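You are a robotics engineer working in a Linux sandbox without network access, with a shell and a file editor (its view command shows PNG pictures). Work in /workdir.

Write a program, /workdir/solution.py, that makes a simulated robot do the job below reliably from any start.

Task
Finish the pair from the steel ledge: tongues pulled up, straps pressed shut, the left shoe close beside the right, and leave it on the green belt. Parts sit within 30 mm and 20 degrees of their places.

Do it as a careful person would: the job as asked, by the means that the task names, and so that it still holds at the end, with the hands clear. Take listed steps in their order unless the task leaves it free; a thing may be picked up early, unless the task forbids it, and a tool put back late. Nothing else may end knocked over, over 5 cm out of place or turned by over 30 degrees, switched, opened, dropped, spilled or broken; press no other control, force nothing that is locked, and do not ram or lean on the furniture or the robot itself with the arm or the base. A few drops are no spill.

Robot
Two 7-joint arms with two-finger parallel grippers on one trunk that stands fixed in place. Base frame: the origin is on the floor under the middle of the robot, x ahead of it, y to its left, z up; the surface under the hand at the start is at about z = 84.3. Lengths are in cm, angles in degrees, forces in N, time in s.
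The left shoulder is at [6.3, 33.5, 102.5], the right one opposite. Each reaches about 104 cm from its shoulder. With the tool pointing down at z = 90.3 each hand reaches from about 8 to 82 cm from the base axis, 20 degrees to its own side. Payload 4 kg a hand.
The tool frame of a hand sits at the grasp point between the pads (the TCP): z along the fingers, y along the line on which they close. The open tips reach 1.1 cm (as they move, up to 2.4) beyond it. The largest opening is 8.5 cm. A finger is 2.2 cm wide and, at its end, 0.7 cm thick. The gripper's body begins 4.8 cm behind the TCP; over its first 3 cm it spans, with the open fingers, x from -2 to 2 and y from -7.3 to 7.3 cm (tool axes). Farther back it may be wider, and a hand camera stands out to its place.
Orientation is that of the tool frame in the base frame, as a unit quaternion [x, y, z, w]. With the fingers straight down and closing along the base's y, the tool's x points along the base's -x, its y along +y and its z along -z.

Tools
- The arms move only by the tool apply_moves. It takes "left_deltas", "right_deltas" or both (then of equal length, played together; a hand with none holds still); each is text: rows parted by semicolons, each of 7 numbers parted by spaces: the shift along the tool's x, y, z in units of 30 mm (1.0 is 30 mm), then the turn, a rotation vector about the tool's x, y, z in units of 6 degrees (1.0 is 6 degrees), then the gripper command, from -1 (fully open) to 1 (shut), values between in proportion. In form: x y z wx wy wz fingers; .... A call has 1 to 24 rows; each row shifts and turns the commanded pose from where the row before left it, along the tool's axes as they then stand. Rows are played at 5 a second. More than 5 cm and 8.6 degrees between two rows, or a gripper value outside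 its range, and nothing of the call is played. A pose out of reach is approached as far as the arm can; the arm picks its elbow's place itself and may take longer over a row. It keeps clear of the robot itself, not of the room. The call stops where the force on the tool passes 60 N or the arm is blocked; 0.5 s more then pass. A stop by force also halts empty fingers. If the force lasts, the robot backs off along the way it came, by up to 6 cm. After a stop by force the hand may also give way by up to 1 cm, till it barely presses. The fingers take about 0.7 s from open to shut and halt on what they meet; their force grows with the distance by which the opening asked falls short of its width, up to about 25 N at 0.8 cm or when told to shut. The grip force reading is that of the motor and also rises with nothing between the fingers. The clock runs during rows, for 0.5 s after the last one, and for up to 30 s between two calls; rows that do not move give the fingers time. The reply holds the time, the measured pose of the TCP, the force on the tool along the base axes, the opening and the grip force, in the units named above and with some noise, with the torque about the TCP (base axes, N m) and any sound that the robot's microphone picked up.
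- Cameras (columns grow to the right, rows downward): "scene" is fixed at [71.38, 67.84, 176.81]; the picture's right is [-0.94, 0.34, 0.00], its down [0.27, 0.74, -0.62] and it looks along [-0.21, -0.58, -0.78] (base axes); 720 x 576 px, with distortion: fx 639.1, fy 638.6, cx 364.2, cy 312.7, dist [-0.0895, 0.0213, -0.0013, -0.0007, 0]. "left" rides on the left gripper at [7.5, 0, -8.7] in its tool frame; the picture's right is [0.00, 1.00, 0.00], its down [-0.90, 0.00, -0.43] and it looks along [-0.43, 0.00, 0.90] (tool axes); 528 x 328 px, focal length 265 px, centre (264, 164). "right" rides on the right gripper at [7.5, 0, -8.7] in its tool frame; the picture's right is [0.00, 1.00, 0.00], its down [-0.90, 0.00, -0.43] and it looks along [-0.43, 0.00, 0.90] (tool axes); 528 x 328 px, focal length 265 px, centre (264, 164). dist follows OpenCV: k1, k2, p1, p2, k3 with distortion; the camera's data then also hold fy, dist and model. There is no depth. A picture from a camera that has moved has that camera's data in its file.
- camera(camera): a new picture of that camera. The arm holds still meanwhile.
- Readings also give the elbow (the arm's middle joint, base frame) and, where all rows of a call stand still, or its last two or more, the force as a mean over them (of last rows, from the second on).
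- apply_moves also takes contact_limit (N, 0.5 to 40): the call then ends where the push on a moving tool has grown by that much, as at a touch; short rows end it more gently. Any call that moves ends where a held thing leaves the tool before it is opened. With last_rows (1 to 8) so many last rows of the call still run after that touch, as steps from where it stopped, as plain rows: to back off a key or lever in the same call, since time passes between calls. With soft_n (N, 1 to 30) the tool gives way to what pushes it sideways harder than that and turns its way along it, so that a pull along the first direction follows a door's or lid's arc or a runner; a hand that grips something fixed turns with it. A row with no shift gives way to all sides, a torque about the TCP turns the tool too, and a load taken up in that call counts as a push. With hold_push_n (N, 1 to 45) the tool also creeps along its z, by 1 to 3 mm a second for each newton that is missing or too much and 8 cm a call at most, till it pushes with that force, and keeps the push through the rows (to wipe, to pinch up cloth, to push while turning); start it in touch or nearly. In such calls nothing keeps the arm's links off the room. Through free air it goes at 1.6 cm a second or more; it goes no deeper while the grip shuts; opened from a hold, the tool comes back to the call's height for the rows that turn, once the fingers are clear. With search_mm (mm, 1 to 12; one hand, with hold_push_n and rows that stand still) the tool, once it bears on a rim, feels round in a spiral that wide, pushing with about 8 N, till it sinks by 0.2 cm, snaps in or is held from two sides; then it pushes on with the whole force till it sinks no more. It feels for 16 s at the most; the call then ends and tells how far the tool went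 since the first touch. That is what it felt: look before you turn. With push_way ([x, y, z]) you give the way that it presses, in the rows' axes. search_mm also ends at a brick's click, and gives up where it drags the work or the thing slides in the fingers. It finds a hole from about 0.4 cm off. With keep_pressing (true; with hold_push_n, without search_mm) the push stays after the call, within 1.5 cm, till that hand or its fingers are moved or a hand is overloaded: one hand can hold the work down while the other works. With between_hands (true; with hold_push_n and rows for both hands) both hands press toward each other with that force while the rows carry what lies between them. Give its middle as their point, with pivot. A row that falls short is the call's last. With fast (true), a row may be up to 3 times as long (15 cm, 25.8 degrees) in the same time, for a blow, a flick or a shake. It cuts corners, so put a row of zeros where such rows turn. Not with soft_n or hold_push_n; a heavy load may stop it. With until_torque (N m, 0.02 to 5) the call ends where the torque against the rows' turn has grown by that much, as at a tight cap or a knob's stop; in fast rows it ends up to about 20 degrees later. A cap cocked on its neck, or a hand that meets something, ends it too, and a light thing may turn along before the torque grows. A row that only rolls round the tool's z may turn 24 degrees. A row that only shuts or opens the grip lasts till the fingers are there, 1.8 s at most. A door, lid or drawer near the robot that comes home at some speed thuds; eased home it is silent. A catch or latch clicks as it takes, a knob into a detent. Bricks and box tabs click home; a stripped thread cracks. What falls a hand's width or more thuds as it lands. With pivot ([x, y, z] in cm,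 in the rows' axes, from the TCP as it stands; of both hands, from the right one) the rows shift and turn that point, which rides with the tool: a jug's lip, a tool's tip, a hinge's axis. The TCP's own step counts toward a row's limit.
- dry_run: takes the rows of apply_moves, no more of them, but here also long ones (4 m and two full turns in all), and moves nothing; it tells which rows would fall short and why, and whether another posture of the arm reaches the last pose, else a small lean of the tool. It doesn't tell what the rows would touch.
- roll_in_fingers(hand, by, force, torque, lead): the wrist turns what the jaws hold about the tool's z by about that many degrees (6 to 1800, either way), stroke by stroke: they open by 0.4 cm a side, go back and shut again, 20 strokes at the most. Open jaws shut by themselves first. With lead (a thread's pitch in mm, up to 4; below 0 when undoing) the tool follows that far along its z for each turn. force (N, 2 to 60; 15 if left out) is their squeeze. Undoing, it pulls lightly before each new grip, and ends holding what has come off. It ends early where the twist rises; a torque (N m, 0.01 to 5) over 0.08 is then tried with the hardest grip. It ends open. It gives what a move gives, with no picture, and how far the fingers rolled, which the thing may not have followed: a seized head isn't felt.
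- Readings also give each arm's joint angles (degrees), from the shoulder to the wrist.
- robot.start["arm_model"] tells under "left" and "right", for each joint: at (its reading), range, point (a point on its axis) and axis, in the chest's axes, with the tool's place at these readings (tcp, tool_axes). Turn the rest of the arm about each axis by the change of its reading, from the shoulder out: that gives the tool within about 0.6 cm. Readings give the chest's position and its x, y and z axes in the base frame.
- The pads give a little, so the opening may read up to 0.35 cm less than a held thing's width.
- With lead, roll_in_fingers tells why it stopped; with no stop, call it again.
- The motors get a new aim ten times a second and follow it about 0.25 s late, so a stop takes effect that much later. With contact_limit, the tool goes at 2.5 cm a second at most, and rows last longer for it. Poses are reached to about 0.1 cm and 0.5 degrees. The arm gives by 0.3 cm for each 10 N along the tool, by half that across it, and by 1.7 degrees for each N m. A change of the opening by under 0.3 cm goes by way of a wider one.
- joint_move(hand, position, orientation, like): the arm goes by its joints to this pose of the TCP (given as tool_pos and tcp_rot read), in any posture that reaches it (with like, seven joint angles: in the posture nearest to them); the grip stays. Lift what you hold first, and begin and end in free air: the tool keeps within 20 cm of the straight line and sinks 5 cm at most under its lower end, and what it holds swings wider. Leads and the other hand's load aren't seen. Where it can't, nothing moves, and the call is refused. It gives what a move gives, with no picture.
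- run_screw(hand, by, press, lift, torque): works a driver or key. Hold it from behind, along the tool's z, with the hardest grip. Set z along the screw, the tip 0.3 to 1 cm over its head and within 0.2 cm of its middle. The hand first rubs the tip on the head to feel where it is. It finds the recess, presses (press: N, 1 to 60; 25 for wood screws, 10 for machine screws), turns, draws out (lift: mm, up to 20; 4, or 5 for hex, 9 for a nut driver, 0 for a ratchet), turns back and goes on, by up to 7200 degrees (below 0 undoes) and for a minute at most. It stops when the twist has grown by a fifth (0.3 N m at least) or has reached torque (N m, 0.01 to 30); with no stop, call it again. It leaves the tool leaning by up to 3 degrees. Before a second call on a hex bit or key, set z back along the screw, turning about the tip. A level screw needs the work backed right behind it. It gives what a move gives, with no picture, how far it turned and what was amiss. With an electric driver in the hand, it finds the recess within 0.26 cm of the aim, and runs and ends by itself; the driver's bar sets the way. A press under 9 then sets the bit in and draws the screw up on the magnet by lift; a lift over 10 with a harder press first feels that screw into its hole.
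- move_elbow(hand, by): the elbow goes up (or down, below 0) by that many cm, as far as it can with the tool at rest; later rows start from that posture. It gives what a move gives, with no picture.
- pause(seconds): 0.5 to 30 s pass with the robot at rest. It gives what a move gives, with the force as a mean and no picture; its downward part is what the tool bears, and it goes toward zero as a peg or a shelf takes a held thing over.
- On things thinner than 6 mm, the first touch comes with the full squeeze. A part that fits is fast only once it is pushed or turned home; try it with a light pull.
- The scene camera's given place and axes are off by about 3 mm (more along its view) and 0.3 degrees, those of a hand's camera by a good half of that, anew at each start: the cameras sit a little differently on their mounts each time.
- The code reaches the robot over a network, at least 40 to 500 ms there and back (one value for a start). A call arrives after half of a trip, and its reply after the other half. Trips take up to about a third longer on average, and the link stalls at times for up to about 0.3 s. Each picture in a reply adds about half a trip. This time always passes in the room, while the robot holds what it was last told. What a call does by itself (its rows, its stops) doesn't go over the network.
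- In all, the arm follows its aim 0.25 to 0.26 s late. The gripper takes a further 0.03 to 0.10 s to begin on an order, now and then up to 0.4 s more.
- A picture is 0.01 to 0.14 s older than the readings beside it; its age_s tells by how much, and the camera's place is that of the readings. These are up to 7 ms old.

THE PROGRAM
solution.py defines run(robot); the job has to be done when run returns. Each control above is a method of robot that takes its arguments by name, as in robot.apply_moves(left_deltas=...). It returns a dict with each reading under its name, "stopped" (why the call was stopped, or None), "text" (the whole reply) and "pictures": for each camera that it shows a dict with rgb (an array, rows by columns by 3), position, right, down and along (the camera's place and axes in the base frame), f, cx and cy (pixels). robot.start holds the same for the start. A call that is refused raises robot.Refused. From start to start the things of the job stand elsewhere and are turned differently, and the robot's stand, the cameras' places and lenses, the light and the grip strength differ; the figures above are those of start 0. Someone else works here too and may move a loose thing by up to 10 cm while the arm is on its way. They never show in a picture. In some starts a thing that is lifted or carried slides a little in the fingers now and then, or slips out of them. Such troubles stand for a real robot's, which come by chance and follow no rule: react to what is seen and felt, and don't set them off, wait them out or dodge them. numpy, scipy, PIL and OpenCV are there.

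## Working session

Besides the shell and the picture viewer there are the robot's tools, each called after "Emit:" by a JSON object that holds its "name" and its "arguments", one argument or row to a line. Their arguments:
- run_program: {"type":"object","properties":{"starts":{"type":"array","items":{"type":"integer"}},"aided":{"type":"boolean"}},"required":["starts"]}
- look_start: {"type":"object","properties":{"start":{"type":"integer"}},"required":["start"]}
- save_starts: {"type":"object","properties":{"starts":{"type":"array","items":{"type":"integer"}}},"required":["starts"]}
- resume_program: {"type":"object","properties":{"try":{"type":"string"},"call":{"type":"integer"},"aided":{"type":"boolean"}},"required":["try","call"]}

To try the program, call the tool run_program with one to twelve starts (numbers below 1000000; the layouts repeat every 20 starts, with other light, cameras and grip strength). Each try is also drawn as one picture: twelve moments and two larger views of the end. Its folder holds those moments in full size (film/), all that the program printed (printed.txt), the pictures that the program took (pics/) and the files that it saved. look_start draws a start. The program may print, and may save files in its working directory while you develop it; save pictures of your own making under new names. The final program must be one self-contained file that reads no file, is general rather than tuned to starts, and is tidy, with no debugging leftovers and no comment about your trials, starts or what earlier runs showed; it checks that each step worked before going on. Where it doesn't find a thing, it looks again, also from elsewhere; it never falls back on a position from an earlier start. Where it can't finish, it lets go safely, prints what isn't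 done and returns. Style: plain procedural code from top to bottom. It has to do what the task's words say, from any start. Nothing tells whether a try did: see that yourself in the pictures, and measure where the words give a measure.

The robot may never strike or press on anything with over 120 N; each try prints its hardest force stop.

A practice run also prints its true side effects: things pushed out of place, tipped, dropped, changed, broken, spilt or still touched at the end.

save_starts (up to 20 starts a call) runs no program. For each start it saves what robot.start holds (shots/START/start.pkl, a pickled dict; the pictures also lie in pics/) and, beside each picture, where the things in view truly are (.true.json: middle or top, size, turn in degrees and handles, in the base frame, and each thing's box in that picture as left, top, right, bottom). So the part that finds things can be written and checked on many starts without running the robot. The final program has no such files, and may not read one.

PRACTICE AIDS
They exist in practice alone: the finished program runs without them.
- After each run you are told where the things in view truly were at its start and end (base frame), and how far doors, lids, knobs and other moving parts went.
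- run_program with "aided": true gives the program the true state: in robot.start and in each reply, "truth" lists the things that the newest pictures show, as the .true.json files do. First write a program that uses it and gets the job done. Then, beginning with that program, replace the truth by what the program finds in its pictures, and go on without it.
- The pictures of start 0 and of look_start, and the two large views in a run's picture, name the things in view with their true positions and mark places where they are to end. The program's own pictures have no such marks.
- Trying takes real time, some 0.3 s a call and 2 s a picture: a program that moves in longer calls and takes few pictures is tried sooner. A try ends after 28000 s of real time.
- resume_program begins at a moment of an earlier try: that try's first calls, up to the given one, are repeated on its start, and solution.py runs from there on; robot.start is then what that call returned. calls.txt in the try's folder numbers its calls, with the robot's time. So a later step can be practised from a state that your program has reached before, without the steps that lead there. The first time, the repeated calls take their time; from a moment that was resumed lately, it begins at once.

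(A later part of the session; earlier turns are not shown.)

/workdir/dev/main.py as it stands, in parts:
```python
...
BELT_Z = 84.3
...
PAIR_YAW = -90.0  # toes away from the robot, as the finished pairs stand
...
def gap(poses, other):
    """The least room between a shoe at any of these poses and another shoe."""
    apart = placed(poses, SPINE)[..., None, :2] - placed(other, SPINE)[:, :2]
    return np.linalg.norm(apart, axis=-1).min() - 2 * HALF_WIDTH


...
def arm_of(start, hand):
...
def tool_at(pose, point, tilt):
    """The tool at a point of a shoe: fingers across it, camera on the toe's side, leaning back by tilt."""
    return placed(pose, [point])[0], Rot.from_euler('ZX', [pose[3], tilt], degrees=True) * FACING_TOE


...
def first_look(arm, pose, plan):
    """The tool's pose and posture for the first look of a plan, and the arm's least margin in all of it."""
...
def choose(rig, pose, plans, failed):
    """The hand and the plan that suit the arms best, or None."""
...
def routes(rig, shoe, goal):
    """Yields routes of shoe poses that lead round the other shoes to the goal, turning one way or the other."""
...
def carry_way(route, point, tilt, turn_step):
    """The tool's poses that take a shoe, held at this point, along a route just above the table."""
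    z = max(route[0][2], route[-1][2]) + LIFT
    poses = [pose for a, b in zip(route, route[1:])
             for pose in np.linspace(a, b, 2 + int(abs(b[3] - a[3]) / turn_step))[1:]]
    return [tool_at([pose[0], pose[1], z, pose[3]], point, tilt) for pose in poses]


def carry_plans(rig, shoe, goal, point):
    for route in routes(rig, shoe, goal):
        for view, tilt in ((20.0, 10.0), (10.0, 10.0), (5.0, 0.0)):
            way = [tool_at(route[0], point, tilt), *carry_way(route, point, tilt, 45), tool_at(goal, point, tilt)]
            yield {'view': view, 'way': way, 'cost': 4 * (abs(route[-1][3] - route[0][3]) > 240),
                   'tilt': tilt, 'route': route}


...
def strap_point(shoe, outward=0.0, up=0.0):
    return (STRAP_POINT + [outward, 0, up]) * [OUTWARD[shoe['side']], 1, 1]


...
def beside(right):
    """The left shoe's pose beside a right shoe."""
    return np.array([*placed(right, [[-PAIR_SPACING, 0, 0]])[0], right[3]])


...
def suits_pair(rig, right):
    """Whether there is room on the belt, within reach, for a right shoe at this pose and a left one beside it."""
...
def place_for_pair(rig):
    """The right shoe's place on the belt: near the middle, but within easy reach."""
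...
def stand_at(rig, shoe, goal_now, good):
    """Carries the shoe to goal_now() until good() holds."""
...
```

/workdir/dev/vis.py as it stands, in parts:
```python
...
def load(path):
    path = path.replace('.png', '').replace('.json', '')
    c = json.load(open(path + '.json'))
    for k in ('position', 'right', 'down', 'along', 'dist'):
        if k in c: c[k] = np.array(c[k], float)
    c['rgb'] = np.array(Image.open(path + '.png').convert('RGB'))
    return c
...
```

```bash
cd /workdir && sed -n 620,920p dev/main.py; cat dev/harness.py; cat dev/feas2.py
```

```text
    poses = [pose for a, b in zip(route, route[1:])
             for pose in np.linspace(a, b, 2 + int(abs(b[3] - a[3]) / turn_step))[1:]]
    return [tool_at([pose[0], pose[1], z, pose[3]], point, tilt) for pose in poses]


def carry_plans(rig, shoe, goal, point):
    for route in routes(rig, shoe, goal):
        for view, tilt in ((20.0, 10.0), (10.0, 10.0), (5.0, 0.0)):
            way = [tool_at(route[0], point, tilt), *carry_way(route, point, tilt, 45), tool_at(goal, point, tilt)]
            yield {'view': view, 'way': way, 'cost': 4 * (abs(route[-1][3] - route[0][3]) > 240),
                   'tilt': tilt, 'route': route}


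def haul(rig, hand, way):
    """Moves what the hand holds in short stretches, and stops where it has slid in the fingers."""
    width = rig['reply'][hand + '_grip_width']
    rows = rows_along(tool_now(rig, hand), way, SHUT, 2.0, 6.0)
    for first in range(0, len(rows), 8):
        if not play(rig, hand, rows[first:first + 8]) or abs(rig['reply'][hand + '_grip_width'] - width) > 0.4:
            return


def set_down(rig, hand, shoe, point):
    """Lowers what the hand holds till it stands, and notes where the shoe should now be."""
    position, turn = tool_now(rig, hand)
    toe = turn.apply([1.0, 0.0, 0.0])
    yaw = math.degrees(math.atan2(-toe[0], toe[1]))
    x, y, _ = placed([*position, yaw], [-point])[0]
    shoe['pose'] = np.array([x, y, floor_under(x, rig['belt_edge']), yaw])
    if holds(rig, hand):
        down = np.array([*position[:2], shoe['pose'][2] + point[2] - 0.3])
        move(rig, hand, [(down, turn)], SHUT, step=0.3, contact_limit=4)


def carry(rig, shoe, goal, point):
    """Picks the shoe up at this point and stands it at the goal, or wherever the carrying has to stop."""
    plan = approach(rig, shoe, lambda pose: carry_plans(rig, shoe, goal, point))
    if plan is None:
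        raise RuntimeError('neither hand can carry a shoe from where it stands')
    hand, tilt, route, pose = plan['hand'], plan['tilt'], plan['route'], shoe['pose']
    route[0] = np.array([*pose[:3], route[0][3] + wrap(pose[3] - route[0][3])])
    if (move(rig, hand, [tool_at(pose, point + [0, 0, 6.0], tilt)], OPEN) and
            move(rig, hand, [tool_at(pose, point, tilt)], OPEN, step=0.6, contact_limit=7) and squeeze(rig, hand)):
        lift = [tool_at(pose, point + [0, 0, up], tilt) for up in (0.3 * LIFT, LIFT)]
        haul(rig, hand, lift + carry_way(route, point, tilt, 12))
        set_down(rig, hand, shoe, point)
    let_go(rig, hand)
    if not look_again(rig, plan, shoe):
        find_again(rig, shoe)


# ---------------------------------------------------------------- tongues

def hook_ways(pose, tilt, extra=0.0):
    """Tool poses for the shut fingers: over the opening, in behind the tongue, up with it, and out."""
    slope = math.tan(math.radians(tilt))

    def behind_tip(room, z):
        return part_at(pose, [0, -3.5 - room + (6.85 - z) * slope, z], tilt, FINGER_EDGE)

    def lifted(ahead, up):
        return part_at(pose, [0, -3.5 + 1.45 * slope + ahead, 5.4 + up], tilt, FINGER_EDGE)

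    down = [behind_tip(0.4, 8.0), behind_tip(0.5, 5.4)]
    pull = [lifted(0.1, 0.05), lifted(0.25, 1.7), lifted(0.45 + extra, 2.8 + extra)]
    out = [lifted(-0.9, 2.8 + extra), lifted(-2.2, 7.0)]
    return behind_tip(-0.3, 11.0), down, pull, out


def hook_plans(pose):
    for tilt, cost in ((25.0, 0), (20.0, 3)):
        over, down, pull, _ = hook_ways(pose, tilt)
        yield {'view': tilt, 'way': [over, down[-1], pull[-1]], 'cost': cost}


def handy_pose(rig, shoe):
    """A pose on the ledge, close to the shoe's own, at which its tongue is in easy reach."""
    edge = rig['belt_edge']
    x = np.clip(38.0, edge - 12, edge - 8)
    for turn, shift in itertools.product((40, -40, 80, -80), (0, 6, -6)):
        pose = np.array([x, shoe['pose'][1] + shift, LEDGE_Z, wrap(shoe['pose'][3] + turn)])
        if all(gap(pose, other) > 4 for other in obstacles_for(rig, shoe)):
            plan = choose(rig, pose, hook_plans(pose), [])
            if plan is not None and plan['merit'] >= 14:
                return pose
    raise RuntimeError('a tongue is out of reach')


def note_side(shoe):
    """An open strap sticks out to the outer side, which tells a left shoe from a right one."""
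    left, right = (label_strength(shoe['pic'], shoe['pose'], side, LABEL_OPEN) for side in ('left', 'right'))
    if shoe['side'] is None and abs(left - right) > 4:
        shoe['side'] = 'left' if left > right else 'right'


def tongue_is_up(shoe, least):
    angle = tongue_angle(shoe['pic'], shoe['pose'])
    return angle is not None and angle >= least


def pull_tongue(rig, shoe):
    """The shut fingers reach in behind the tongue's tip and draw it up. An awkward shoe is turned first."""
    for attempt in range(7):
        plan = approach(rig, shoe, hook_plans)
        if plan is None:
            carry(rig, shoe, handy_pose(rig, shoe), HEEL_POINT)
            continue
        note_side(shoe)
        least = TONGUE_AIM if attempt < 4 else TONGUE_LEAST
        if tongue_is_up(shoe, least):
            return
        hand = plan['hand']
        over, down, pull, out = hook_ways(shoe['pose'], plan['view'], extra=min(0.2 * attempt, 0.5))
        if (move(rig, hand, [over], SHUT, step=2.0, contact_limit=6) and
                move(rig, hand, down, SHUT, step=0.6, contact_limit=6) and
                move(rig, hand, pull, SHUT, step=0.3, contact_limit=10)):
            move(rig, hand, out, SHUT, step=1.0)
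        else:
            position, turn = tool_now(rig, hand)
            move(rig, hand, [(position - turn.apply([0, 0, 7.0]), turn)], SHUT, step=1.5)
        if look_again(rig, plan, shoe) and tongue_is_up(shoe, least):
            return
    raise RuntimeError('a tongue would not come up')


# ---------------------------------------------------------------- straps

def strap_point(shoe, outward=0.0, up=0.0):
    return (STRAP_POINT + [outward, 0, up]) * [OUTWARD[shoe['side']], 1, 1]


def strap_is_shut(rig, plan, shoe):
    """Looks from the strap's side. A strap that has not caught springs out again, and its label with it."""
    if not look_again(rig, plan, shoe, aside=4.0 * OUTWARD[shoe['side']]):
        return False
    shut, out = (label_strength(shoe['pic'], shoe['pose'], shoe['side'], spots) for spots in (LABEL_SHUT, LABEL_OPEN))
    return shut > 4 and out < 0.4 * shut


def press_strap(rig, shoe):
    """One finger folds the strap down the shoe's side, then the two press it on."""
    def fold_way(pose):
        steps = ((0.7, 6.0), (0.7, 2.8), (0.35, 1.8), (0.0, 0.8), (0.0, -0.45), (0.0, 0.0))
        return [tool_at(pose, strap_point(shoe, outward, up), 0.0) for outward, up in steps]

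    def plans(pose):
        way = fold_way(pose)
        return [{'view': view, 'way': [way[0], way[-1]], 'cost': 0} for view in (20.0, 10.0, 0.0)]

    for _ in range(4):
        plan = approach(rig, shoe, plans)
        if plan is None:
            break
        hand, way = plan['hand'], fold_way(shoe['pose'])
        if move(rig, hand, way[:1], OPEN) and move(rig, hand, way[1:], OPEN, step=0.6, contact_limit=7):
            squeeze(rig, hand)
        let_go(rig, hand)
        if strap_is_shut(rig, plan, shoe):
            return
    raise RuntimeError('the %s strap could not be pressed shut' % shoe['side'])


# ---------------------------------------------------------------- the pair on the belt

def beside(right):
    """The left shoe's pose beside a right shoe."""
    return np.array([*placed(right, [[-PAIR_SPACING, 0, 0]])[0], right[3]])


def on_belt(rig, pose, room):
    xs = placed(pose, SPINE)[:, 0] - rig['belt_edge']
    return HALF_WIDTH + room < xs.min() and xs.max() < BELT_WIDTH - HALF_WIDTH - room and abs(pose[1]) < 27


def suits_pair(rig, right):
    """Whether there is room on the belt, within reach, for a right shoe at this pose and a left one beside it."""
    both = np.array([right, beside(right)])
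    grips = [tool_at(pose, STRAP_POINT + [0, 0, 3.0], 10.0) for pose in both]
    return (abs(wrap(right[3] - PAIR_YAW)) < 15 and all(on_belt(rig, pose, 3.0) for pose in both) and
            all(gap(both, other['pose']) > 4 for other in rig['others']) and
            all(any(best_posture(arm, [grip])[1] > 12 for arm in rig['arms'].values()) for grip in grips))


def place_for_pair(rig):
    """The right shoe's place on the belt: near the middle, but within easy reach."""
    edge = rig['belt_edge']
    for y in (-5.0, -12.0, 2.0, -20.0, 10.0):
        for x in (np.clip(66.0, edge + 16.0, edge + 20.5), edge + 15.0):
            pose = np.array([x, y, BELT_Z, PAIR_YAW])
            if suits_pair(rig, pose):
                return pose
    raise RuntimeError('there is no free place on the belt within reach')


def stand_at(rig, shoe, goal_now, good):
    """Carries the shoe to goal_now() until good() holds."""
    for _ in range(10):
        if good():
            return
        track(rig, take_picture(rig, 'scene'))
        carry(rig, shoe, goal_now(), strap_point(shoe))
    if not good():
        raise RuntimeError('the %s shoe could not be stood at its place' % shoe['side'])


def check(rig, shoe):
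    """Looks closely at a shoe; returns whether its tongue is up and whether its strap is shut."""
    plan = approach(rig, shoe, lambda pose: [{'view': view, 'way': [], 'cost': 0} for view in (25.0, 20.0)])
    if plan is None:
        raise RuntimeError('the %s shoe could not be checked' % shoe['side'])
    return tongue_is_up(shoe, TONGUE_LEAST), strap_is_shut(rig, plan, shoe)


# ---------------------------------------------------------------- the job

def name_shoes(rig):
    """The left and the right shoe."""
    first, second = rig['pair']
    for shoe, other in ((first, second), (second, first)):
        if shoe['side'] is None and other['side'] is not None:
            shoe['side'] = 'left' if other['side'] == 'right' else 'right'
    if {first['side'], second['side']} != {'left', 'right'}:
        raise RuntimeError('the left shoe could not be told from the right')
    return (first, second) if first['side'] == 'left' else (second, first)


def finish_pair(rig, done):
    """Does the job, and keeps in done which of its parts hold."""
    survey(rig)
    for shoe in sorted(rig['pair'], key=lambda shoe: shoe['pose'][1]):
        pull_tongue(rig, shoe)
    done['tongues up'] = True

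    left, right = name_shoes(rig)
    press_strap(rig, left)
    press_strap(rig, right)
    done['straps shut'] = True

    def paired():
        return near(left['pose'], beside(right['pose']), 1.2, 7) and on_belt(rig, left['pose'], 2.0)

    for _ in range(4):
        stand_at(rig, right, lambda: place_for_pair(rig), lambda: suits_pair(rig, right['pose']))
        stand_at(rig, left, lambda: beside(right['pose']), paired)
        ups, shuts = zip(check(rig, left), check(rig, right))
        done.update({'tongues up': all(ups), 'straps shut': all(shuts),
                     'pair side by side on the belt': paired() and on_belt(rig, right['pose'], 2.0)})
        if all(done.values()):
            return
        for shoe, up, shut in zip((left, right), ups, shuts):
            if not up:
                pull_tongue(rig, shoe)
            if not shut:
                press_strap(rig, shoe)
    raise RuntimeError('the pair did not pass its last check')


def run(robot):
    rig = {'robot': robot, 'reply': robot.start, 'parked': set(),
           'arms': {hand: arm_of(robot.start, hand) for hand in ('left', 'right')}}
    done = {'tongues up': False, 'straps shut': False, 'pair side by side on the belt': False}
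    try:
        finish_pair(rig, done)
        print('The pair is finished and stands on the belt.')
    except (RuntimeError, robot.Refused) as trouble:
        print('Not done: %s (%s).' % (', '.join(part for part in done if not done[part]), trouble))
    park(rig, 'left')
    park(rig, 'right')

# ======== development harness
import time as _time
_LOG = []
def _log(*a):
    _LOG.append(' '.join(str(x) for x in a))
    open('log.txt', 'w').write('\n'.join(_LOG) + '\n')
_T = {}
def _state():
    out = []
    for side in ('left', 'right'):
        t = _T.get(side + ' shoe of junior size')
        if t:
            out.append('%s %s %s t%s T%s S%s' % (side[0].upper(), t['centre'], t['yaw'], t['tilt'], _T.get(side + ' shoe tongue', {}).get('now'),
                       [_T.get(side + ' shoe strap' + k, {}).get('now') for k in (' root', ' middle', '')]))
    return ' | '.join(out)
class _Proxy:
    def __init__(self, r):
        self._r, self.start, self.Refused, self.last, self.n = r, r.start, r.Refused, '', 0
        for t in r.start.get('truth') or []: _T[t['name']] = t
    def __getattr__(self, name):
        def f(**kw):
            self.n += 1
            try:
                r = getattr(self._r, name)(**kw)
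            except self.Refused as e:
                _log(self.n, name, 'REFUSED', e); raise
            for t in r.get('truth') or []: _T[t['name']] = t
            hand = kw.get('hand') or kw.get('camera') or ('left' if 'left_deltas' in kw else 'right')
            msg = ''
            if hand + '_tool_pos' in r:
                extra = [l for l in r['text'].split('\n') if not l.startswith(('left_', 'right_', 'chest', 'time', 'left joints', 'right joints'))]
                msg = 't%.0f %s F%s w%.2f g%.0f %s %s' % (r['time_s'], r[hand + '_tool_pos'], r[hand + '_contact_force'], r[hand + '_grip_width'], r[hand + '_grip_force'],
                       [int(v) for v in r[hand + '_joint angles']] if name == 'joint_move' else '', ('!! %s %s' % (r['stopped'], extra)) if extra or r['stopped'] else '')
            elif name == 'dry_run': msg = r['text'] if 'short' not in r['text'] else '!! ' + r['text']
            _log(self.n, name, hand, msg)
            s = _state()
            if s != self.last: _log('      true', s); self.last = s
            return r
        return f
def _wrap(name, show):
    inner = globals()[name]
    def f(*a, **k):
        if show is None: _log('>>', name, [x.get('side') for x in a if isinstance(x, dict) and 'side' in x])
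        r = inner(*a, **k)
        if show is not None: _log('   ', name, show(r, *a))
        else: _log('<<', name, _state())
        return r
    globals()[name] = f
for _n in ('pull_tongue', 'press_strap', 'carry', 'check', 'find_again'): _wrap(_n, None)
_wrap('tongue_angle', lambda r, *a: r)
_wrap('label_strength', lambda r, pic, pose, side, spots: '%s %s %.1f' % (side, 'shut' if spots is LABEL_SHUT else 'open', r))
_wrap('shoes_in', lambda r, *a: [(round(float(s['score']), 2), s['pose'].round(2).tolist()) for s in r])
_wrap('belt_edge_in', lambda r, *a: r)
_wrap('choose', lambda r, *a: r and (r['hand'], r['view'], r['rank'], round(r['merit']), r.get('tilt'), r.get('lift'), [np.round(p, 1).tolist() for p in r.get('route', [])]))
_run = run
def run(robot):
    t0 = _time.process_time()
    _run(_Proxy(robot))
    _log('cpu', _time.process_time() - t0)
import sys, pickle, json, numpy as np, time
exec(open('dev/main.py').read())
st=pickle.load(open('shots/0/start.pkl','rb'))
def one(seed):
    rng=np.random.default_rng(seed); edge=rng.choice([40,45,50,55.]); yc=rng.choice([-10,-5,0,5.])
    rig={'arms':{h:arm_of(st,h) for h in ('left','right')},'parked':{'left','right'},'belt_edge':edge+rng.uniform(-0.5,2.5)}
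    rig['others']=[{'pose':np.array([edge+20.5,yc+54,84.3,-95])},{'pose':np.array([edge+22.4,yc+64.8,84.3,-94])}]
    while True:
        L=np.array([edge-rng.uniform(0,17),rng.uniform(0,45),85,rng.uniform(-180,180)]); R=np.array([edge-rng.uniform(0,17),rng.uniform(-25,18),85,rng.uniform(-180,180)])
        if gap(L,R)>1 and L[1]>R[1] and all(gap(L,o['pose'])>1 for o in rig['others']): break
    l,r={'pose':L,'side':'left'},{'pose':R,'side':'right'}; rig['pair']=[l,r]; msg=[]; t0=time.time()
    try:
        for sh in (r,l):
            if choose(rig,sh['pose'],hook_plans(sh['pose']),[]) is None:
                g=handy_pose(rig,sh); c=choose(rig,sh['pose'],carry_plans(rig,sh,g,HEEL_POINT),[])
                msg.append('turn' if c else 'NO TURN %s'%sh['pose'].round()); sh['pose']=g
        for sh in (r,l):
            p=sh['pose']; way=[tool_at(p,strap_point(sh,0.7,6),0),tool_at(p,strap_point(sh),0)]
            if choose(rig,p,[{'view':v,'way':way,'cost':0} for v in (20,10,0)],[]) is None: msg.append('NO PRESS %s'%p.round())
        g=place_for_pair(rig)
        for sh,goal in ((r,g),(l,beside(g))):
            c=choose(rig,sh['pose'],carry_plans(rig,sh,goal,strap_point(sh)),[])
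            if c is None: msg.append('NO CARRY %s %s routes %d L %s R %s goal %s'%(sh['side'],edge,len(list(routes(rig,sh,goal))),l['pose'].round(),r['pose'].round(),goal.round()))
            elif c['cost']: msg.append('long')
            elif c['merit']<6: msg.append('tight')
            sh['pose']=goal
    except RuntimeError as e: msg.append('ERR %s %s %s %s'%(e,edge,L.round(),R.round()))
    return seed,msg,time.time()-t0
if __name__=='__main__':
    from multiprocessing import Pool
    import collections
    R=Pool(2).map(one,range(int(sys.argv[1])))
    print(collections.Counter(m.split()[0] for _,ms,_ in R for m in ms), 'max time',max(t for *_,t in R))
    for s,ms,_ in R:
        for m in ms:
            if m[0] in 'NE': print(s,m)
```

```bash
cd /workdir && cat > dev/feas3.py <<'EOF'
import sys, pickle, json, numpy as np, time
exec(open('dev/main.py').read())
st=pickle.load(open('shots/0/start.pkl','rb'))
def one(seed):
    rng=np.random.default_rng(seed+5000); edge=55.; yc=rng.choice([-10,-5,0,5.])
    rig={'arms':{h:arm_of(st,h) for h in ('left','right')},'parked':{'left','right'},'belt_edge':edge+rng.uniform(-0.5,2.5)}
    rig['others']=[{'pose':np.array([edge+20.5,yc+54,84.3,-95])},{'pose':np.array([edge+22.4,yc+64.8,84.3,-94])}]
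    while True:
        L=np.array([edge-rng.uniform(0,17),rng.uniform(20,45),85,rng.uniform(-180,180)]); R=np.array([edge-rng.uniform(0,17),rng.uniform(4,20),85,rng.uniform(-180,180)])
        if gap(L,R)>1 and L[1]>R[1] and all(gap(L,o['pose'])>1 for o in rig['others']): break
    l,r={'pose':L,'side':'left'},{'pose':R,'side':'right'}; rig['pair']=[l,r]; msg=[]
    g=place_for_pair(rig)
    for sh,goal in ((r,g),(l,beside(g))):
        c=choose(rig,sh['pose'],carry_plans(rig,sh,goal,strap_point(sh)),[])
        if c is None:
            res={}
            for route in routes(rig,sh,goal):
                point=strap_point(sh)
                for view,tilt in ((20,20),(10,20),(-10,10),(30,10),(30,20),(-20,10)):
                    way=[tool_at(route[0], point, tilt), *carry_way(route, point, tilt, 45), tool_at(goal, point, tilt)]
                    for h,arm in rig['arms'].items():
                        m=first_look(arm,sh['pose'],{'view':view,'way':way})[2]
                        if m>1: res[(view,tilt,h,round(route[-1][3]-route[0][3]))]=round(m)
            msg.append('NO CARRY %s L %s R %s goal %s %s'%(sh['side'],l['pose'].round(),r['pose'].round(),goal.round(),res))
        sh['pose']=goal
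    return seed,msg
if __name__=='__main__':
    from multiprocessing import Pool
    R=Pool(2).map(one,range(int(sys.argv[1])))
    for s,ms in R:
        for m in ms: print(s,m)
EOF
time python3 dev/feas3.py 100; cat all_truth.txt | head -70
```

```text
0 NO CARRY right L [ 49.  37.  85. 101.] R [ 55.  12.  85. 109.] goal [ 72.  -5.  84. -90.] {(10, 20, 'left', 161): 12}
9 NO CARRY right L [ 44.  27.  85. -40.] R [ 53.   4.  85. 128.] goal [ 73.  -5.  84. -90.] {(20, 20, 'left', 142): 11, (10, 20, 'left', 142): 18, (-10, 10, 'right', 142): 13, (-20, 10, 'right', 142): 13, (-10, 10, 'right', -218): 14, (-20, 10, 'right', -218): 14}
11 NO CARRY right L [52. 45. 85. 22.] R [ 41.  11.  85. 109.] goal [ 71.  -5.  84. -90.] {(20, 20, 'left', 161): 22, (10, 20, 'left', 161): 17, (30, 20, 'left', 161): 12, (-10, 10, 'right', -199): 28, (-20, 10, 'right', -199): 34}
18 NO CARRY right L [  41.   29.   85. -107.] R [ 52.   9.  85. 172.] goal [ 72.  -5.  84. -90.] {(20, 20, 'left', 98): 28, (10, 20, 'left', 98): 26, (-10, 10, 'right', 98): 19, (30, 20, 'left', 98): 29, (-20, 10, 'right', 98): 27}
21 NO CARRY right L [ 51.  38.  85. -37.] R [53. 18. 85. 50.] goal [ 72.  -5.  84. -90.] {(10, 20, 'left', -140): 14}
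31 NO CARRY right L [  39.   31.   85. -160.] R [  55.   17.   85. -156.] goal [ 73.  -5.  84. -90.] {(20, 20, 'left', 66): 32, (10, 20, 'left', 66): 32, (30, 20, 'left', 66): 32}
38 NO CARRY right L [47. 23. 85. 59.] R [ 44.   5.  85. 137.] goal [ 73.  -5.  84. -90.] {(20, 20, 'left', 133): 16, (10, 20, 'left', 133): 20, (-10, 10, 'right', 133): 14, (30, 20, 'left', 133): 18, (-20, 10, 'right', 133): 14, (-10, 10, 'right', -227): 18, (-20, 10, 'right', -227): 19}
40 NO CARRY right L [ 53.  36.  85. 100.] R [51. 18. 85. 67.] goal [ 73.  -5.  84. -90.] {(10, 20, 'left', -157): 13, (-20, 10, 'right', -157): 18, (10, 20, 'left', 203): 11}
42 NO CARRY right L [ 43.  39.  85. -39.] R [47. 12. 85. 79.] goal [ 72.  -5.  84. -90.] {(10, 20, 'left', -169): 6, (-10, 10, 'right', -169): 16, (-20, 10, 'right', -169): 28, (10, 20, 'left', 191): 17}
44 NO CARRY right L [ 50.  35.  85. 120.] R [ 46.  11.  85. 169.] goal [ 73.  -5.  84. -90.] {(20, 20, 'left', 101): 29, (10, 20, 'left', 101): 29, (-10, 10, 'right', 101): 24, (30, 20, 'left', 101): 28, (-20, 10, 'right', 101): 29}
48 NO CARRY right L [  45.   38.   85. -148.] R [ 49.  16.  85. 180.] goal [ 73.  -5.  84. -90.] {(20, 20, 'left', 90): 31, (10, 20, 'left', 90): 29, (-10, 10, 'right', 90): 17, (30, 20, 'left', 90): 30, (-20, 10, 'right', 90): 17}
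51 NO CARRY right L [ 42.  42.  85. 160.] R [51. 10. 85. 41.] goal [ 72.  -5.  84. -90.] {(10, 20, 'left', -131): 12}
52 NO CARRY right L [45. 35. 85. 64.] R [54. 14. 85. 68.] goal [ 72.  -5.  84. -90.] {(10, 20, 'left', -158): 3, (-20, 10, 'right', -158): 15, (10, 20, 'left', 202): 3}
54 NO CARRY right L [ 47.  29.  85. -70.] R [  51.    9.   85. -165.] goal [ 71.  -5.  84. -90.] {(20, 20, 'left', 75): 39, (10, 20, 'left', 75): 33, (-10, 10, 'right', 75): 13, (30, 20, 'left', 75): 39, (-20, 10, 'right', 75): 25}
55 NO CARRY right L [  44.   29.   85. -145.] R [54. 12. 85. 72.] goal [ 73.  -5.  84. -90.] {(-10, 10, 'right', -162): 15, (-20, 10, 'right', -162): 19, (10, 20, 'left', 198): 2}
59 NO CARRY right L [54. 39. 85. 72.] R [ 38.   9.  85. 153.] goal [ 72.  -5.  84. -90.] {(20, 20, 'left', 117): 28, (10, 20, 'left', 117): 29, (-10, 10, 'right', 117): 21, (30, 20, 'left', 117): 26, (-20, 10, 'right', 117): 23, (-10, 10, 'right', -243): 15, (-20, 10, 'right', -243): 16}
60 NO CARRY right L [  41.   42.   85. -160.] R [ 45.   7.  85. 122.] goal [ 72.  -5.  84. -90.] {(20, 20, 'left', 148): 20, (10, 20, 'left', 148): 16, (-10, 10, 'right', 148): 9, (30, 20, 'left', 148): 15, (-20, 10, 'right', 148): 11, (-10, 10, 'right', -212): 25, (-20, 10, 'right', -212): 26}
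61 NO CARRY right L [ 40.  43.  85. 102.] R [ 55.  12.  85. 159.] goal [ 73.  -5.  84. -90.] {(20, 20, 'left', 111): 16, (10, 20, 'left', 111): 18, (30, 20, 'left', 111): 14}
74 NO CARRY right L [47. 25. 85. 78.] R [ 55.   6.  85. 117.] goal [ 72.  -5.  84. -90.] {(10, 20, 'left', 153): 13, (-10, 10, 'right', -207): 16, (-20, 10, 'right', -207): 16}
80 NO CARRY right L [  51.   37.   85. -162.] R [41. 15. 85. 87.] goal [ 72.  -5.  84. -90.] {(20, 20, 'left', -177): 5, (10, 20, 'left', -177): 10, (-10, 10, 'right', -177): 20, (-20, 10, 'right', -177): 30, (20, 20, 'left', 183): 15, (10, 20, 'left', 183): 12, (30, 20, 'left', 183): 1}
83 NO CARRY right L [  44.   42.   85. -117.] R [ 44.   8.  85. 120.] goal [ 72.  -5.  84. -90.] {(20, 20, 'left', 150): 20, (10, 20, 'left', 150): 16, (-10, 10, 'right', 150): 7, (30, 20, 'left', 150): 15, (-20, 10, 'right', 150): 8, (-10, 10, 'right', -210): 28, (-20, 10, 'right', -210): 28}
84 NO CARRY right L [ 38.  36.  85. -18.] R [ 40.  12.  85. 128.] goal [ 73.  -5.  84. -90.] {(20, 20, 'left', 142): 15, (10, 20, 'left', 142): 22, (-10, 10, 'right', 142): 8, (30, 20, 'left', 142): 19, (-20, 10, 'right', 142): 8, (-10, 10, 'right', -218): 26, (-20, 10, 'right', -218): 26}
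96 NO CARRY right L [ 54.  42.  85. -58.] R [ 49.  18.  85. 153.] goal [ 73.  -5.  84. -90.] {(20, 20, 'left', 117): 16, (10, 20, 'left', 117): 21, (30, 20, 'left', 117): 12}
97 NO CARRY right L [51. 31. 85. 74.] R [ 52.  12.  85. 139.] goal [ 73.  -5.  84. -90.] {(20, 20, 'left', 131): 18, (10, 20, 'left', 131): 14, (-10, 10, 'right', 131): 7, (30, 20, 'left', 131): 16, (-20, 10, 'right', 131): 7}
98 NO CARRY right L [ 49.  32.  85. -55.] R [ 47.   9.  85. 144.] goal [ 73.  -5.  84. -90.] {(20, 20, 'left', 126): 17, (10, 20, 'left', 126): 21, (-10, 10, 'right', 126): 18, (30, 20, 'left', 126): 12, (-20, 10, 'right', 126): 19, (-10, 10, 'right', -234): 11, (-20, 10, 'right', -234): 11}
--- 0
   green belt {'top': [70.0, -5.0, 84.3], 'size': [84.0, 44.0], 'yaw': -90.0}
   left shoe of junior size {'centre': [37.0, 26.0, 89.7], 'size': [8.6, 21.6, 9.4], 'yaw': 38.0, 'tilt': 0, 'foot_top_z': [85.0, 94.4]}
   left shoe strap {'centre': [33.0, 23.2, 93.2], 'handles': [[32.2, 22.4, 93.0]], 'axis': [-0.6, 0.74, -0.29], 'pivot': [33.9, 24.1, 93.4], 'now': 32.0, 'shut_open': [0.0, 57.0]}
   left shoe strap middle {'centre': [34.8, 24.9, 93.5], 'axis': [-0.54, 0.71, -0.46], 'pivot': [35.8, 25.5, 93.4], 'now': 28.8, 'shut_open': [0.0, 54.0]}
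   left shoe strap root {'centre': [37.0, 26.4, 93.2], 'axis': [-0.57, 0.69, -0.44], 'pivot': [38.2, 27.2, 93.0], 'now': 7.6, 'shut_open': [0.0, 33.0]}
   left shoe tongue {'centre': [38.3, 24.5, 92.2], 'handles': [[38.8, 23.8, 92.2]], 'axis': [-0.78, -0.62, 0.0], 'pivot': [37.6, 25.4, 93.1], 'now': -55.0, 'shut_open': [0.0, -55.0]}
   paper wad[33.2, -8.1, 88.5] {'centre': [33.2, -8.1, 88.5], 'size': [5.0, 12.4, 2.7], 'yaw': 157.0, 'tilt': 2, 'foot_top_z': [86.8, 90.1]}
   paper wad[35.9, 27.3, 88.5] {'centre': [35.9, 27.3, 88.5], 'size': [5.0, 12.4, 2.7], 'yaw': 38.0, 'tilt': 2, 'foot_top_z': [86.8, 90.1]}
   right shoe of junior size {'centre': [33.7, -6.6, 89.7], 'size': [8.6, 21.6, 9.4], 'yaw': 156.0, 'tilt': 0, 'foot_top_z': [85.0, 94.4]}
   right shoe strap {'centre': [29.9, -4.3, 91.5], 'handles': [[29.4, -3.7, 90.8]], 'axis': [0.45, 0.83, 0.31], 'pivot': [30.6, -5.1, 92.3], 'now': 20.0, 'shut_open': [0.0, 45.0]}
   right shoe strap middle {'centre': [31.5, -5.7, 92.9], 'axis': [0.34, 0.82, 0.45], 'pivot': [32.5, -6.3, 93.2], 'now': 11.0, 'shut_open': [0.0, 36.0]}
   right shoe strap root {'centre': [33.9, -6.9, 93.1], 'axis': [0.38, 0.81, 0.44], 'pivot': [35.2, -7.4, 93.0], 'now': 2.7, 'shut_open': [0.0, 28.0]}
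   right shoe tongue {'centre': [34.6, -4.8, 92.2], 'handles': [[34.9, -4.0, 92.2]], 'axis': [0.92, -0.4, 0.0], 'pivot': [34.2, -5.8, 93.1], 'now': -55.0, 'shut_open': [0.0, -55.0]}
--- 1
   finished right shoe strap {'centre': [74.2, 50.5, 89.9], 'handles': [[73.8, 50.4, 88.9]], 'axis': [-0.92, 0.19, 0.34], 'pivot': [74.8, 50.8, 91.0], 'now': 0.1, 'shut_open': [0.0, 47.0]}
   finished right shoe strap middle {'centre': [75.2, 51.6, 91.8], 'axis': [-0.89, 0.06, 0.45], 'pivot': [75.5, 52.7, 92.3], 'now': -0.0, 'shut_open': [0.0, 45.0]}
   finished right shoe tongue {'centre': [73.2, 54.2, 92.8], 'handles': [[72.7, 54.2, 93.5]], 'axis': [0.09, 1.0, 0.0], 'pivot': [74.6, 54.1, 92.4], 'now': -0.0, 'shut_open': [0.0, -55.0]}
   green belt {'top': [80.0, 0.0, 84.3], 'size': [84.0, 44.0], 'yaw': -90.0}
   left shoe of junior size {'centre': [42.0, 33.0, 89.7], 'size': [8.6, 21.6, 9.4], 'yaw': 145.0, 'tilt': 0, 'foot_top_z': [85.0, 94.4]}
   left shoe strap {'centre': [45.9, 30.0, 93.2], 'handles': [[46.9, 29.5, 93.0]], 'axis': [-0.53, -0.8, -0.29], 'pivot': [44.7, 30.6, 93.4], 'now': 32.0, 'shut_open': [0.0, 57.0]}
   left shoe strap middle {'centre': [43.7, 31.3, 93.5], 'axis': [-0.52, -0.72, -0.46], 'pivot': [42.8, 32.1, 93.4], 'now': 28.8, 'shut_open': [0.0, 54.0]}
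   left shoe strap root {'centre': [41.6, 33.0, 93.2], 'axis': [-0.49, -0.75, -0.44], 'pivot': [40.5, 33.9, 93.0], 'now': 7.6, 'shut_open': [0.0, 33.0]}
   left shoe tongue {'centre': [43.1, 34.7, 92.2], 'handles': [[43.6, 35.4, 92.2]], 'axis': [0.82, -0.57, 0.0], 'pivot': [42.4, 33.8, 93.1], 'now': -55.0, 'shut_open': [0.0, -55.0]}
   paper wad[41.1, 31.7, 88.5] {'centre': [41.1, 31.7, 88.5], 'size': [5.0, 12.4, 2.7], 'yaw': 146.0, 'tilt': 2, 'foot_top_z': [86.8, 90.1]}
   paper wad[47.0, 10.4, 88.5] {'centre': [47.0, 10.4, 88.5], 'size': [5.0, 12.4, 2.7], 'yaw': 58.0, 'tilt': 2, 'foot_top_z': [86.8, 90.1]}
   right shoe of junior size {'centre': [48.4, 9.6, 89.7], 'size': [8.6, 21.6, 9.4], 'yaw': 57.0, 'tilt': 0, 'foot_top_z': [85.0, 94.4]}
   right shoe strap {'centre': [51.3, 13.0, 91.5], 'handles': [[52.0, 13.5, 90.8]], 'axis': [0.75, -0.58, 0.31], 'pivot': [50.4, 12.4, 92.3], 'now': 20.0, 'shut_open': [0.0, 45.0]}
   right shoe strap middle {'centre': [49.7, 11.7, 92.9], 'axis': [0.76, -0.47, 0.45], 'pivot': [48.9, 10.8, 93.2], 'now': 11.0, 'shut_open': [0.0, 36.0]}
   right shoe strap root {'centre': [48.1, 9.5, 93.1], 'axis': [0.74, -0.5, 0.44], 'pivot': [47.4, 8.3, 93.0], 'now': 2.7, 'shut_open': [0.0, 28.0]}
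   right shoe tongue {'centre': [50.1, 8.5, 92.2], 'handles': [[50.8, 8.0, 92.2]], 'axis': [-0.54, -0.84, 0.0], 'pivot': [49.1, 9.1, 93.1], 'now': -55.0, 'shut_open': [0.0, -55.0]}
--- 2
   finished right shoe strap {'centre': [69.2, 40.5, 89.9], 'handles': [[68.8, 40.4, 88.9]], 'axis': [-0.92, 0.19, 0.34], 'pivot': [69.8, 40.8, 91.0], 'now': 0.1, 'shut_open': [0.0, 47.0]}
   finished right shoe strap middle {'centre': [70.2, 41.6, 91.8], 'axis': [-0.89, 0.06, 0.45], 'pivot': [70.5, 42.7, 92.3], 'now': -0.0, 'shut_open': [0.0, 45.0]}
   finished right shoe tongue {'centre': [68.2, 44.2, 92.8], 'handles': [[67.7, 44.2, 93.5]], 'axis': [0.09, 1.0, 0.0], 'pivot': [69.6, 44.1, 92.4], 'now': -0.0, 'shut_open': [0.0, -55.0]}
   green belt {'top': [75.0, -10.0, 84.3], 'size': [84.0, 44.0], 'yaw': -90.0}
   left shoe of junior size {'centre': [44.6, 24.6, 89.7], 'size': [8.6, 21.6, 9.4], 'yaw': -108.0, 'tilt': 0, 'foot_top_z': [85.0, 94.4]}
   left shoe strap {'centre': [46.4, 29.2, 93.2], 'handles': [[46.6, 30.2, 93.0]], 'axis': [0.91, -0.29, -0.29], 'pivot': [46.1, 27.9, 93.4], 'now': 32.0, 'shut_open': [0.0, 57.0]}
   left shoe strap middle {'centre': [45.8, 26.7, 93.5], 'axis': [0.84, -0.3, -0.46], 'pivot': [45.3, 25.6, 93.4], 'now': 28.8, 'shut_open': [0.0, 54.0]}
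   left shoe strap root {'centre': [44.7, 24.2, 93.2], 'axis': [0.86, -0.26, -0.44], 'pivot': [44.2, 22.9, 93.0], 'now': 7.6, 'shut_open': [0.0, 33.0]}
   left shoe tongue {'centre': [42.7, 25.1, 92.2], 'handles': [[41.8, 25.4, 92.2]], 'axis': [0.31, 0.95, 0.0], 'pivot': [43.7, 24.8, 93.1], 'now': -55.0, 'shut_open': [0.0, -55.0]}
   paper wad[39.7, -9.9, 88.5] {'centre': [39.7, -9.9, 88.5], 'size': [5.0, 12.4, 2.7], 'yaw': 50.0, 'tilt': 2, 'foot_top_z': [86.8, 90.1]}
   paper wad[46.1, 24.1, 88.5] {'centre': [46.1, 24.1, 88.5], 'size': [5.0, 12.4, 2.7], 'yaw': -108.0, 'tilt': 2, 'foot_top_z': [86.8, 90.1]}
   right shoe of junior size {'centre': [41.0, -10.8, 89.7], 'size': [8.6, 21.6, 9.4], 'yaw': 49.0, 'tilt': 0, 'foot_top_z': [85.0, 94.4]}
   right shoe strap {'centre': [44.3, -7.8, 91.5], 'handles': [[45.1, -7.5, 90.8]], 'axis': [0.66, -0.68, 0.31], 'pivot': [43.4, -8.3, 92.3], 'now': 20.0, 'shut_open': [0.0, 45.0]}
   right shoe strap middle {'centre': [42.5, -8.9, 92.9], 'axis': [0.68, -0.57, 0.45], 'pivot': [41.6, -9.7, 93.2], 'now': 11.0, 'shut_open': [0.0, 36.0]}
   right shoe strap root {'centre': [40.7, -10.9, 93.1], 'axis': [0.66, -0.6, 0.44], 'pivot': [39.8, -12.0, 93.0], 'now': 2.7, 'shut_open': [0.0, 28.0]}
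   right shoe tongue {'centre': [42.5, -12.2, 92.2], 'handles': [[43.1, -12.7, 92.2]], 'axis': [-0.66, -0.75, 0.0], 'pivot': [41.6, -11.4, 93.1], 'now': -55.0, 'shut_open': [0.0, -55.0]}
--- 3
   finished right shoe strap {'centre': [74.2, 40.5, 89.9], 'handles': [[73.8, 40.4, 88.9]], 'axis': [-0.92, 0.19, 0.34], 'pivot': [74.8, 40.8, 91.0], 'now': 0.1, 'shut_open': [0.0, 47.0]}
   finished right shoe strap middle {'centre': [75.2, 41.6, 91.8], 'axis': [-0.89, 0.06, 0.45], 'pivot': [75.5, 42.7, 92.3], 'now': -0.0, 'shut_open': [0.0, 45.0]}
   finished right shoe tongue {'centre': [73.2, 44.2, 92.8], 'handles': [[72.7, 44.2, 93.5]], 'axis': [0.09, 1.0, 0.0], 'pivot': [74.6, 44.1, 92.4], 'now': -0.0, 'shut_open': [0.0, -55.0]}
   green belt {'top': [80.0, -10.0, 84.3], 'size': [84.0, 44.0], 'yaw': -90.0}
   left shoe of junior size {'centre': [48.7, 21.0, 89.7], 'size': [8.6, 21.6, 9.4], 'yaw': -97.0, 'tilt': 0, 'foot_top_z': [85.0, 94.4]}
   left shoe strap {'centre': [49.5, 25.9, 93.2], 'handles': [[49.5, 27.0, 93.0]], 'axis': [0.95, -0.1, -0.29], 'pivot': [49.5, 24.6, 93.4], 'now': 32.0, 'shut_open': [0.0, 57.0]}
   left shoe strap middle {'centre': [49.4, 23.4, 93.5], 'axis': [0.88, -0.12, -0.46], 'pivot': [49.2, 22.2, 93.4], 'now': 28.8, 'shut_open': [0.0, 54.0]}
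   left shoe strap root {'centre': [48.9, 20.7, 93.2], 'axis': [0.89, -0.09, -0.44], 'pivot': [48.6, 19.3, 93.0], 'now': 7.6, 'shut_open': [0.0, 33.0]}
   left shoe tongue {'centre': [46.7, 21.2, 92.2], 'handles': [[45.8, 21.3, 92.2]], 'axis': [0.12, 0.99, 0.0], 'pivot': [47.8, 21.1, 93.1], 'now': -55.0, 'shut_open': [0.0, -55.0]}
   paper wad[50.3, 20.9, 88.5] {'centre': [50.3, 20.9, 88.5], 'size': [5.0, 12.4, 2.7], 'yaw': -97.0, 'tilt': 2, 'foot_top_z': [86.8, 90.1]}
   paper wad[55.1, -1.8, 88.4] {'centre': [55.1, -1.8, 88.4], 'size': [5.0, 12.4, 2.7], 'yaw': -70.0, 'tilt': 2, 'foot_top_z': [86.8, 90.1]}
   right shoe of junior size {'centre': [53.7, -2.5, 89.7], 'size': [8.6, 21.6, 9.4], 'yaw': -71.0, 'tilt': 0, 'foot_top_z': [85.0, 94.4]}
   right shoe strap {'centre': [54.6, -6.8, 91.5], 'handles': [[54.5, -7.7, 90.8]], 'axis': [-0.92, -0.24, 0.31], 'pivot': [54.7, -5.8, 92.3], 'now': 20.0, 'shut_open': [0.0, 45.0]}
   right shoe strap middle {'centre': [54.6, -4.7, 92.9], 'axis': [-0.83, -0.31, 0.45], 'pivot': [54.3, -3.6, 93.2], 'now': 11.0, 'shut_open': [0.0, 36.0]}
   right shoe strap root {'centre': [53.8, -2.2, 93.1], 'axis': [-0.85, -0.28, 0.44], 'pivot': [53.2, -0.8, 93.0], 'now': 2.7, 'shut_open': [0.0, 28.0]}
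   right shoe tongue {'centre': [51.8, -3.1, 92.1], 'handles': [[51.0, -3.4, 92.2]], 'axis': [-0.33, 0.94, 0.0], 'pivot': [52.8, -2.7, 93.1], 'now': -55.0, 'shut_open': [0.0, -55.0]}
--- 4
   finished right shoe strap {'centre': [59.2, 40.5, 89.9], 'handles': [[58.8, 40.4, 88.9]], 'axis': [-0.92, 0.19, 0.34], 'pivot': [59.8, 40.8, 91.0], 'now': 0.1, 'shut_open': [0.0, 47.0]}
   finished right shoe strap middle {'centre': [60.2, 41.6, 91.8], 'axis': [-0.89, 0.06, 0.45], 'pivot': [60.5, 42.7, 92.3], 'now': -0.0, 'shut_open': [0.0, 45.0]}
   finished right shoe strap root {'centre': [60.7, 44.2, 92.4], 'axis': [-0.89, 0.1, 0.44], 'pivot': [60.8, 45.6, 92.3], 'now': 0.0, 'shut_open': [0.0, 32.0]}
   finished right shoe tongue {'centre': [58.2, 44.2, 92.8], 'handles': [[57.7, 44.2, 93.5]], 'axis': [0.09, 1.0, 0.0], 'pivot': [59.6, 44.1, 92.4], 'now': -0.0, 'shut_open': [0.0, -55.0]}
real	1m49.070s
user	3m33.892s
sys	0m0.237s
```

```bash
cd /workdir && python3 - <<'EOF'
s=open('dev/main.py').read()
old=s[s.index('def place_for_pair(rig):'):s.index('def stand_at(')]
new='''def place_for_pair(rig, right):
    """The right shoe's place on the belt: near the middle, but where a hand can take it."""
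    edge = rig['belt_edge']
    for y, x in itertools.product((-5.0, 2.0, -12.0, 9.0, -20.0), (np.clip(66.0, edge + 16, edge + 20.5), edge + 15)):
        pose = np.array([x, y, BELT_Z, PAIR_YAW])
        if suits_pair(rig, pose) and choose(rig, right['pose'], carry_plans(rig, right, pose, strap_point(right)), []):
            return pose
    raise RuntimeError('there is no free place on the belt within reach')


'''
s=s.replace(old,new)
s=s.replace("lambda: place_for_pair(rig), lambda","lambda: place_for_pair(rig, right), lambda")
s=s.replace("for view, tilt in ((20.0, 10.0), (10.0, 10.0), (5.0, 0.0)):","for view, tilt in ((20.0, 10.0), (10.0, 10.0), (5.0, 0.0), (-10.0, 10.0)):")
open('dev/main.py','w').write(s)
for f in ('dev/feas2.py','dev/feas3.py'):
    t=open(f).read().replace('place_for_pair(rig)','place_for_pair(rig,r)')
    open(f,'w').write(t)
t=open('dev/feas3.py').read()
t=t.replace("    g=place_for_pair(rig,r)\n","    try: g=place_for_pair(rig,r)\n    except RuntimeError: return seed,['NO PLACE %s %s'%(L.round(),R.round())]\n    if g[1]!=-5: msg.append('goal %s'%g.round())\n")
open('dev/feas3.py','w').write(t)
EOF
awk 'length>120' dev/main.py; time python3 dev/feas3.py 160
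```

```text
31 goal [ 73.   2.  84. -90.]
40 goal [ 73.   2.  84. -90.]
61 goal [ 73.   2.  84. -90.]
96 goal [ 73.   2.  84. -90.]
real	3m26.313s
user	6m36.905s
sys	0m0.321s
```

```bash
cd /workdir && python3 - <<'EOF'
s=open('dev/main.py').read()
s=s.replace('''    if plan is None:
        raise RuntimeError('neither hand can carry a shoe from where it stands')
''','''    if plan is None:
        return
''')
open('dev/main.py','w').write(s)
EOF
cat dev/main.py dev/harness.py > solution.py; python3 -c "import ast;ast.parse(open('solution.py').read())"; cat dev/rep.py
```

```text
import sys,glob,re
for d in sorted(glob.glob('runs/%s_*'%sys.argv[1]), key=lambda d:int(d.split('start')[1])):
    L=open(d+'/log.txt').read().split('\n')
    print('=====',d,open(d+'/printed.txt').read().strip()[:150])
    seq=[]
    for l in L:
        if l.startswith('>>'): seq.append('\n '+l[3:].split()[0]+' '+l.split('[')[1][:-1].replace("'",'')+':')
        elif l.startswith('    choose'): seq.append('{'+re.sub(r", \[.*","",l[11:]).replace("'",'').replace(', None','').strip('()').replace(', ',' ').replace('.0','')+'}')
        elif l.startswith('    tongue_angle'): seq.append('T'+l.split()[-1].replace('.0',''))
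        elif l.startswith('    label'): seq.append(l.split()[1][0].upper()+l.split()[2][0]+str(round(float(l.split()[3]))))
        elif 'REFUSED' in l: seq.append('!!'+l[:90])
        elif '!!' in l and 'changed by as much' in l: seq.append('c'+l.split()[0])
        elif '!!' in l: seq.append('!!'+l.split()[0]+l.split('!!')[1][:110])
        elif l.startswith('    shoes_in'):
            sc=re.findall(r'\((\d\.\d+),',l); seq.append('s'+('/'.join(x[2:].ljust(2,'0') for x in sc) or '-'))
        elif l.startswith('<< pull') : seq.append('=>'+' '.join(re.findall(r'T(-?[\d.]+)',l)))
        elif l.startswith('<< press') : seq.append('=>'+' '.join(re.findall(r'S(\[.*?\])',l)))
        elif l.startswith('cpu'): seq.append(l[:9])
    print(' '.join(seq))
```

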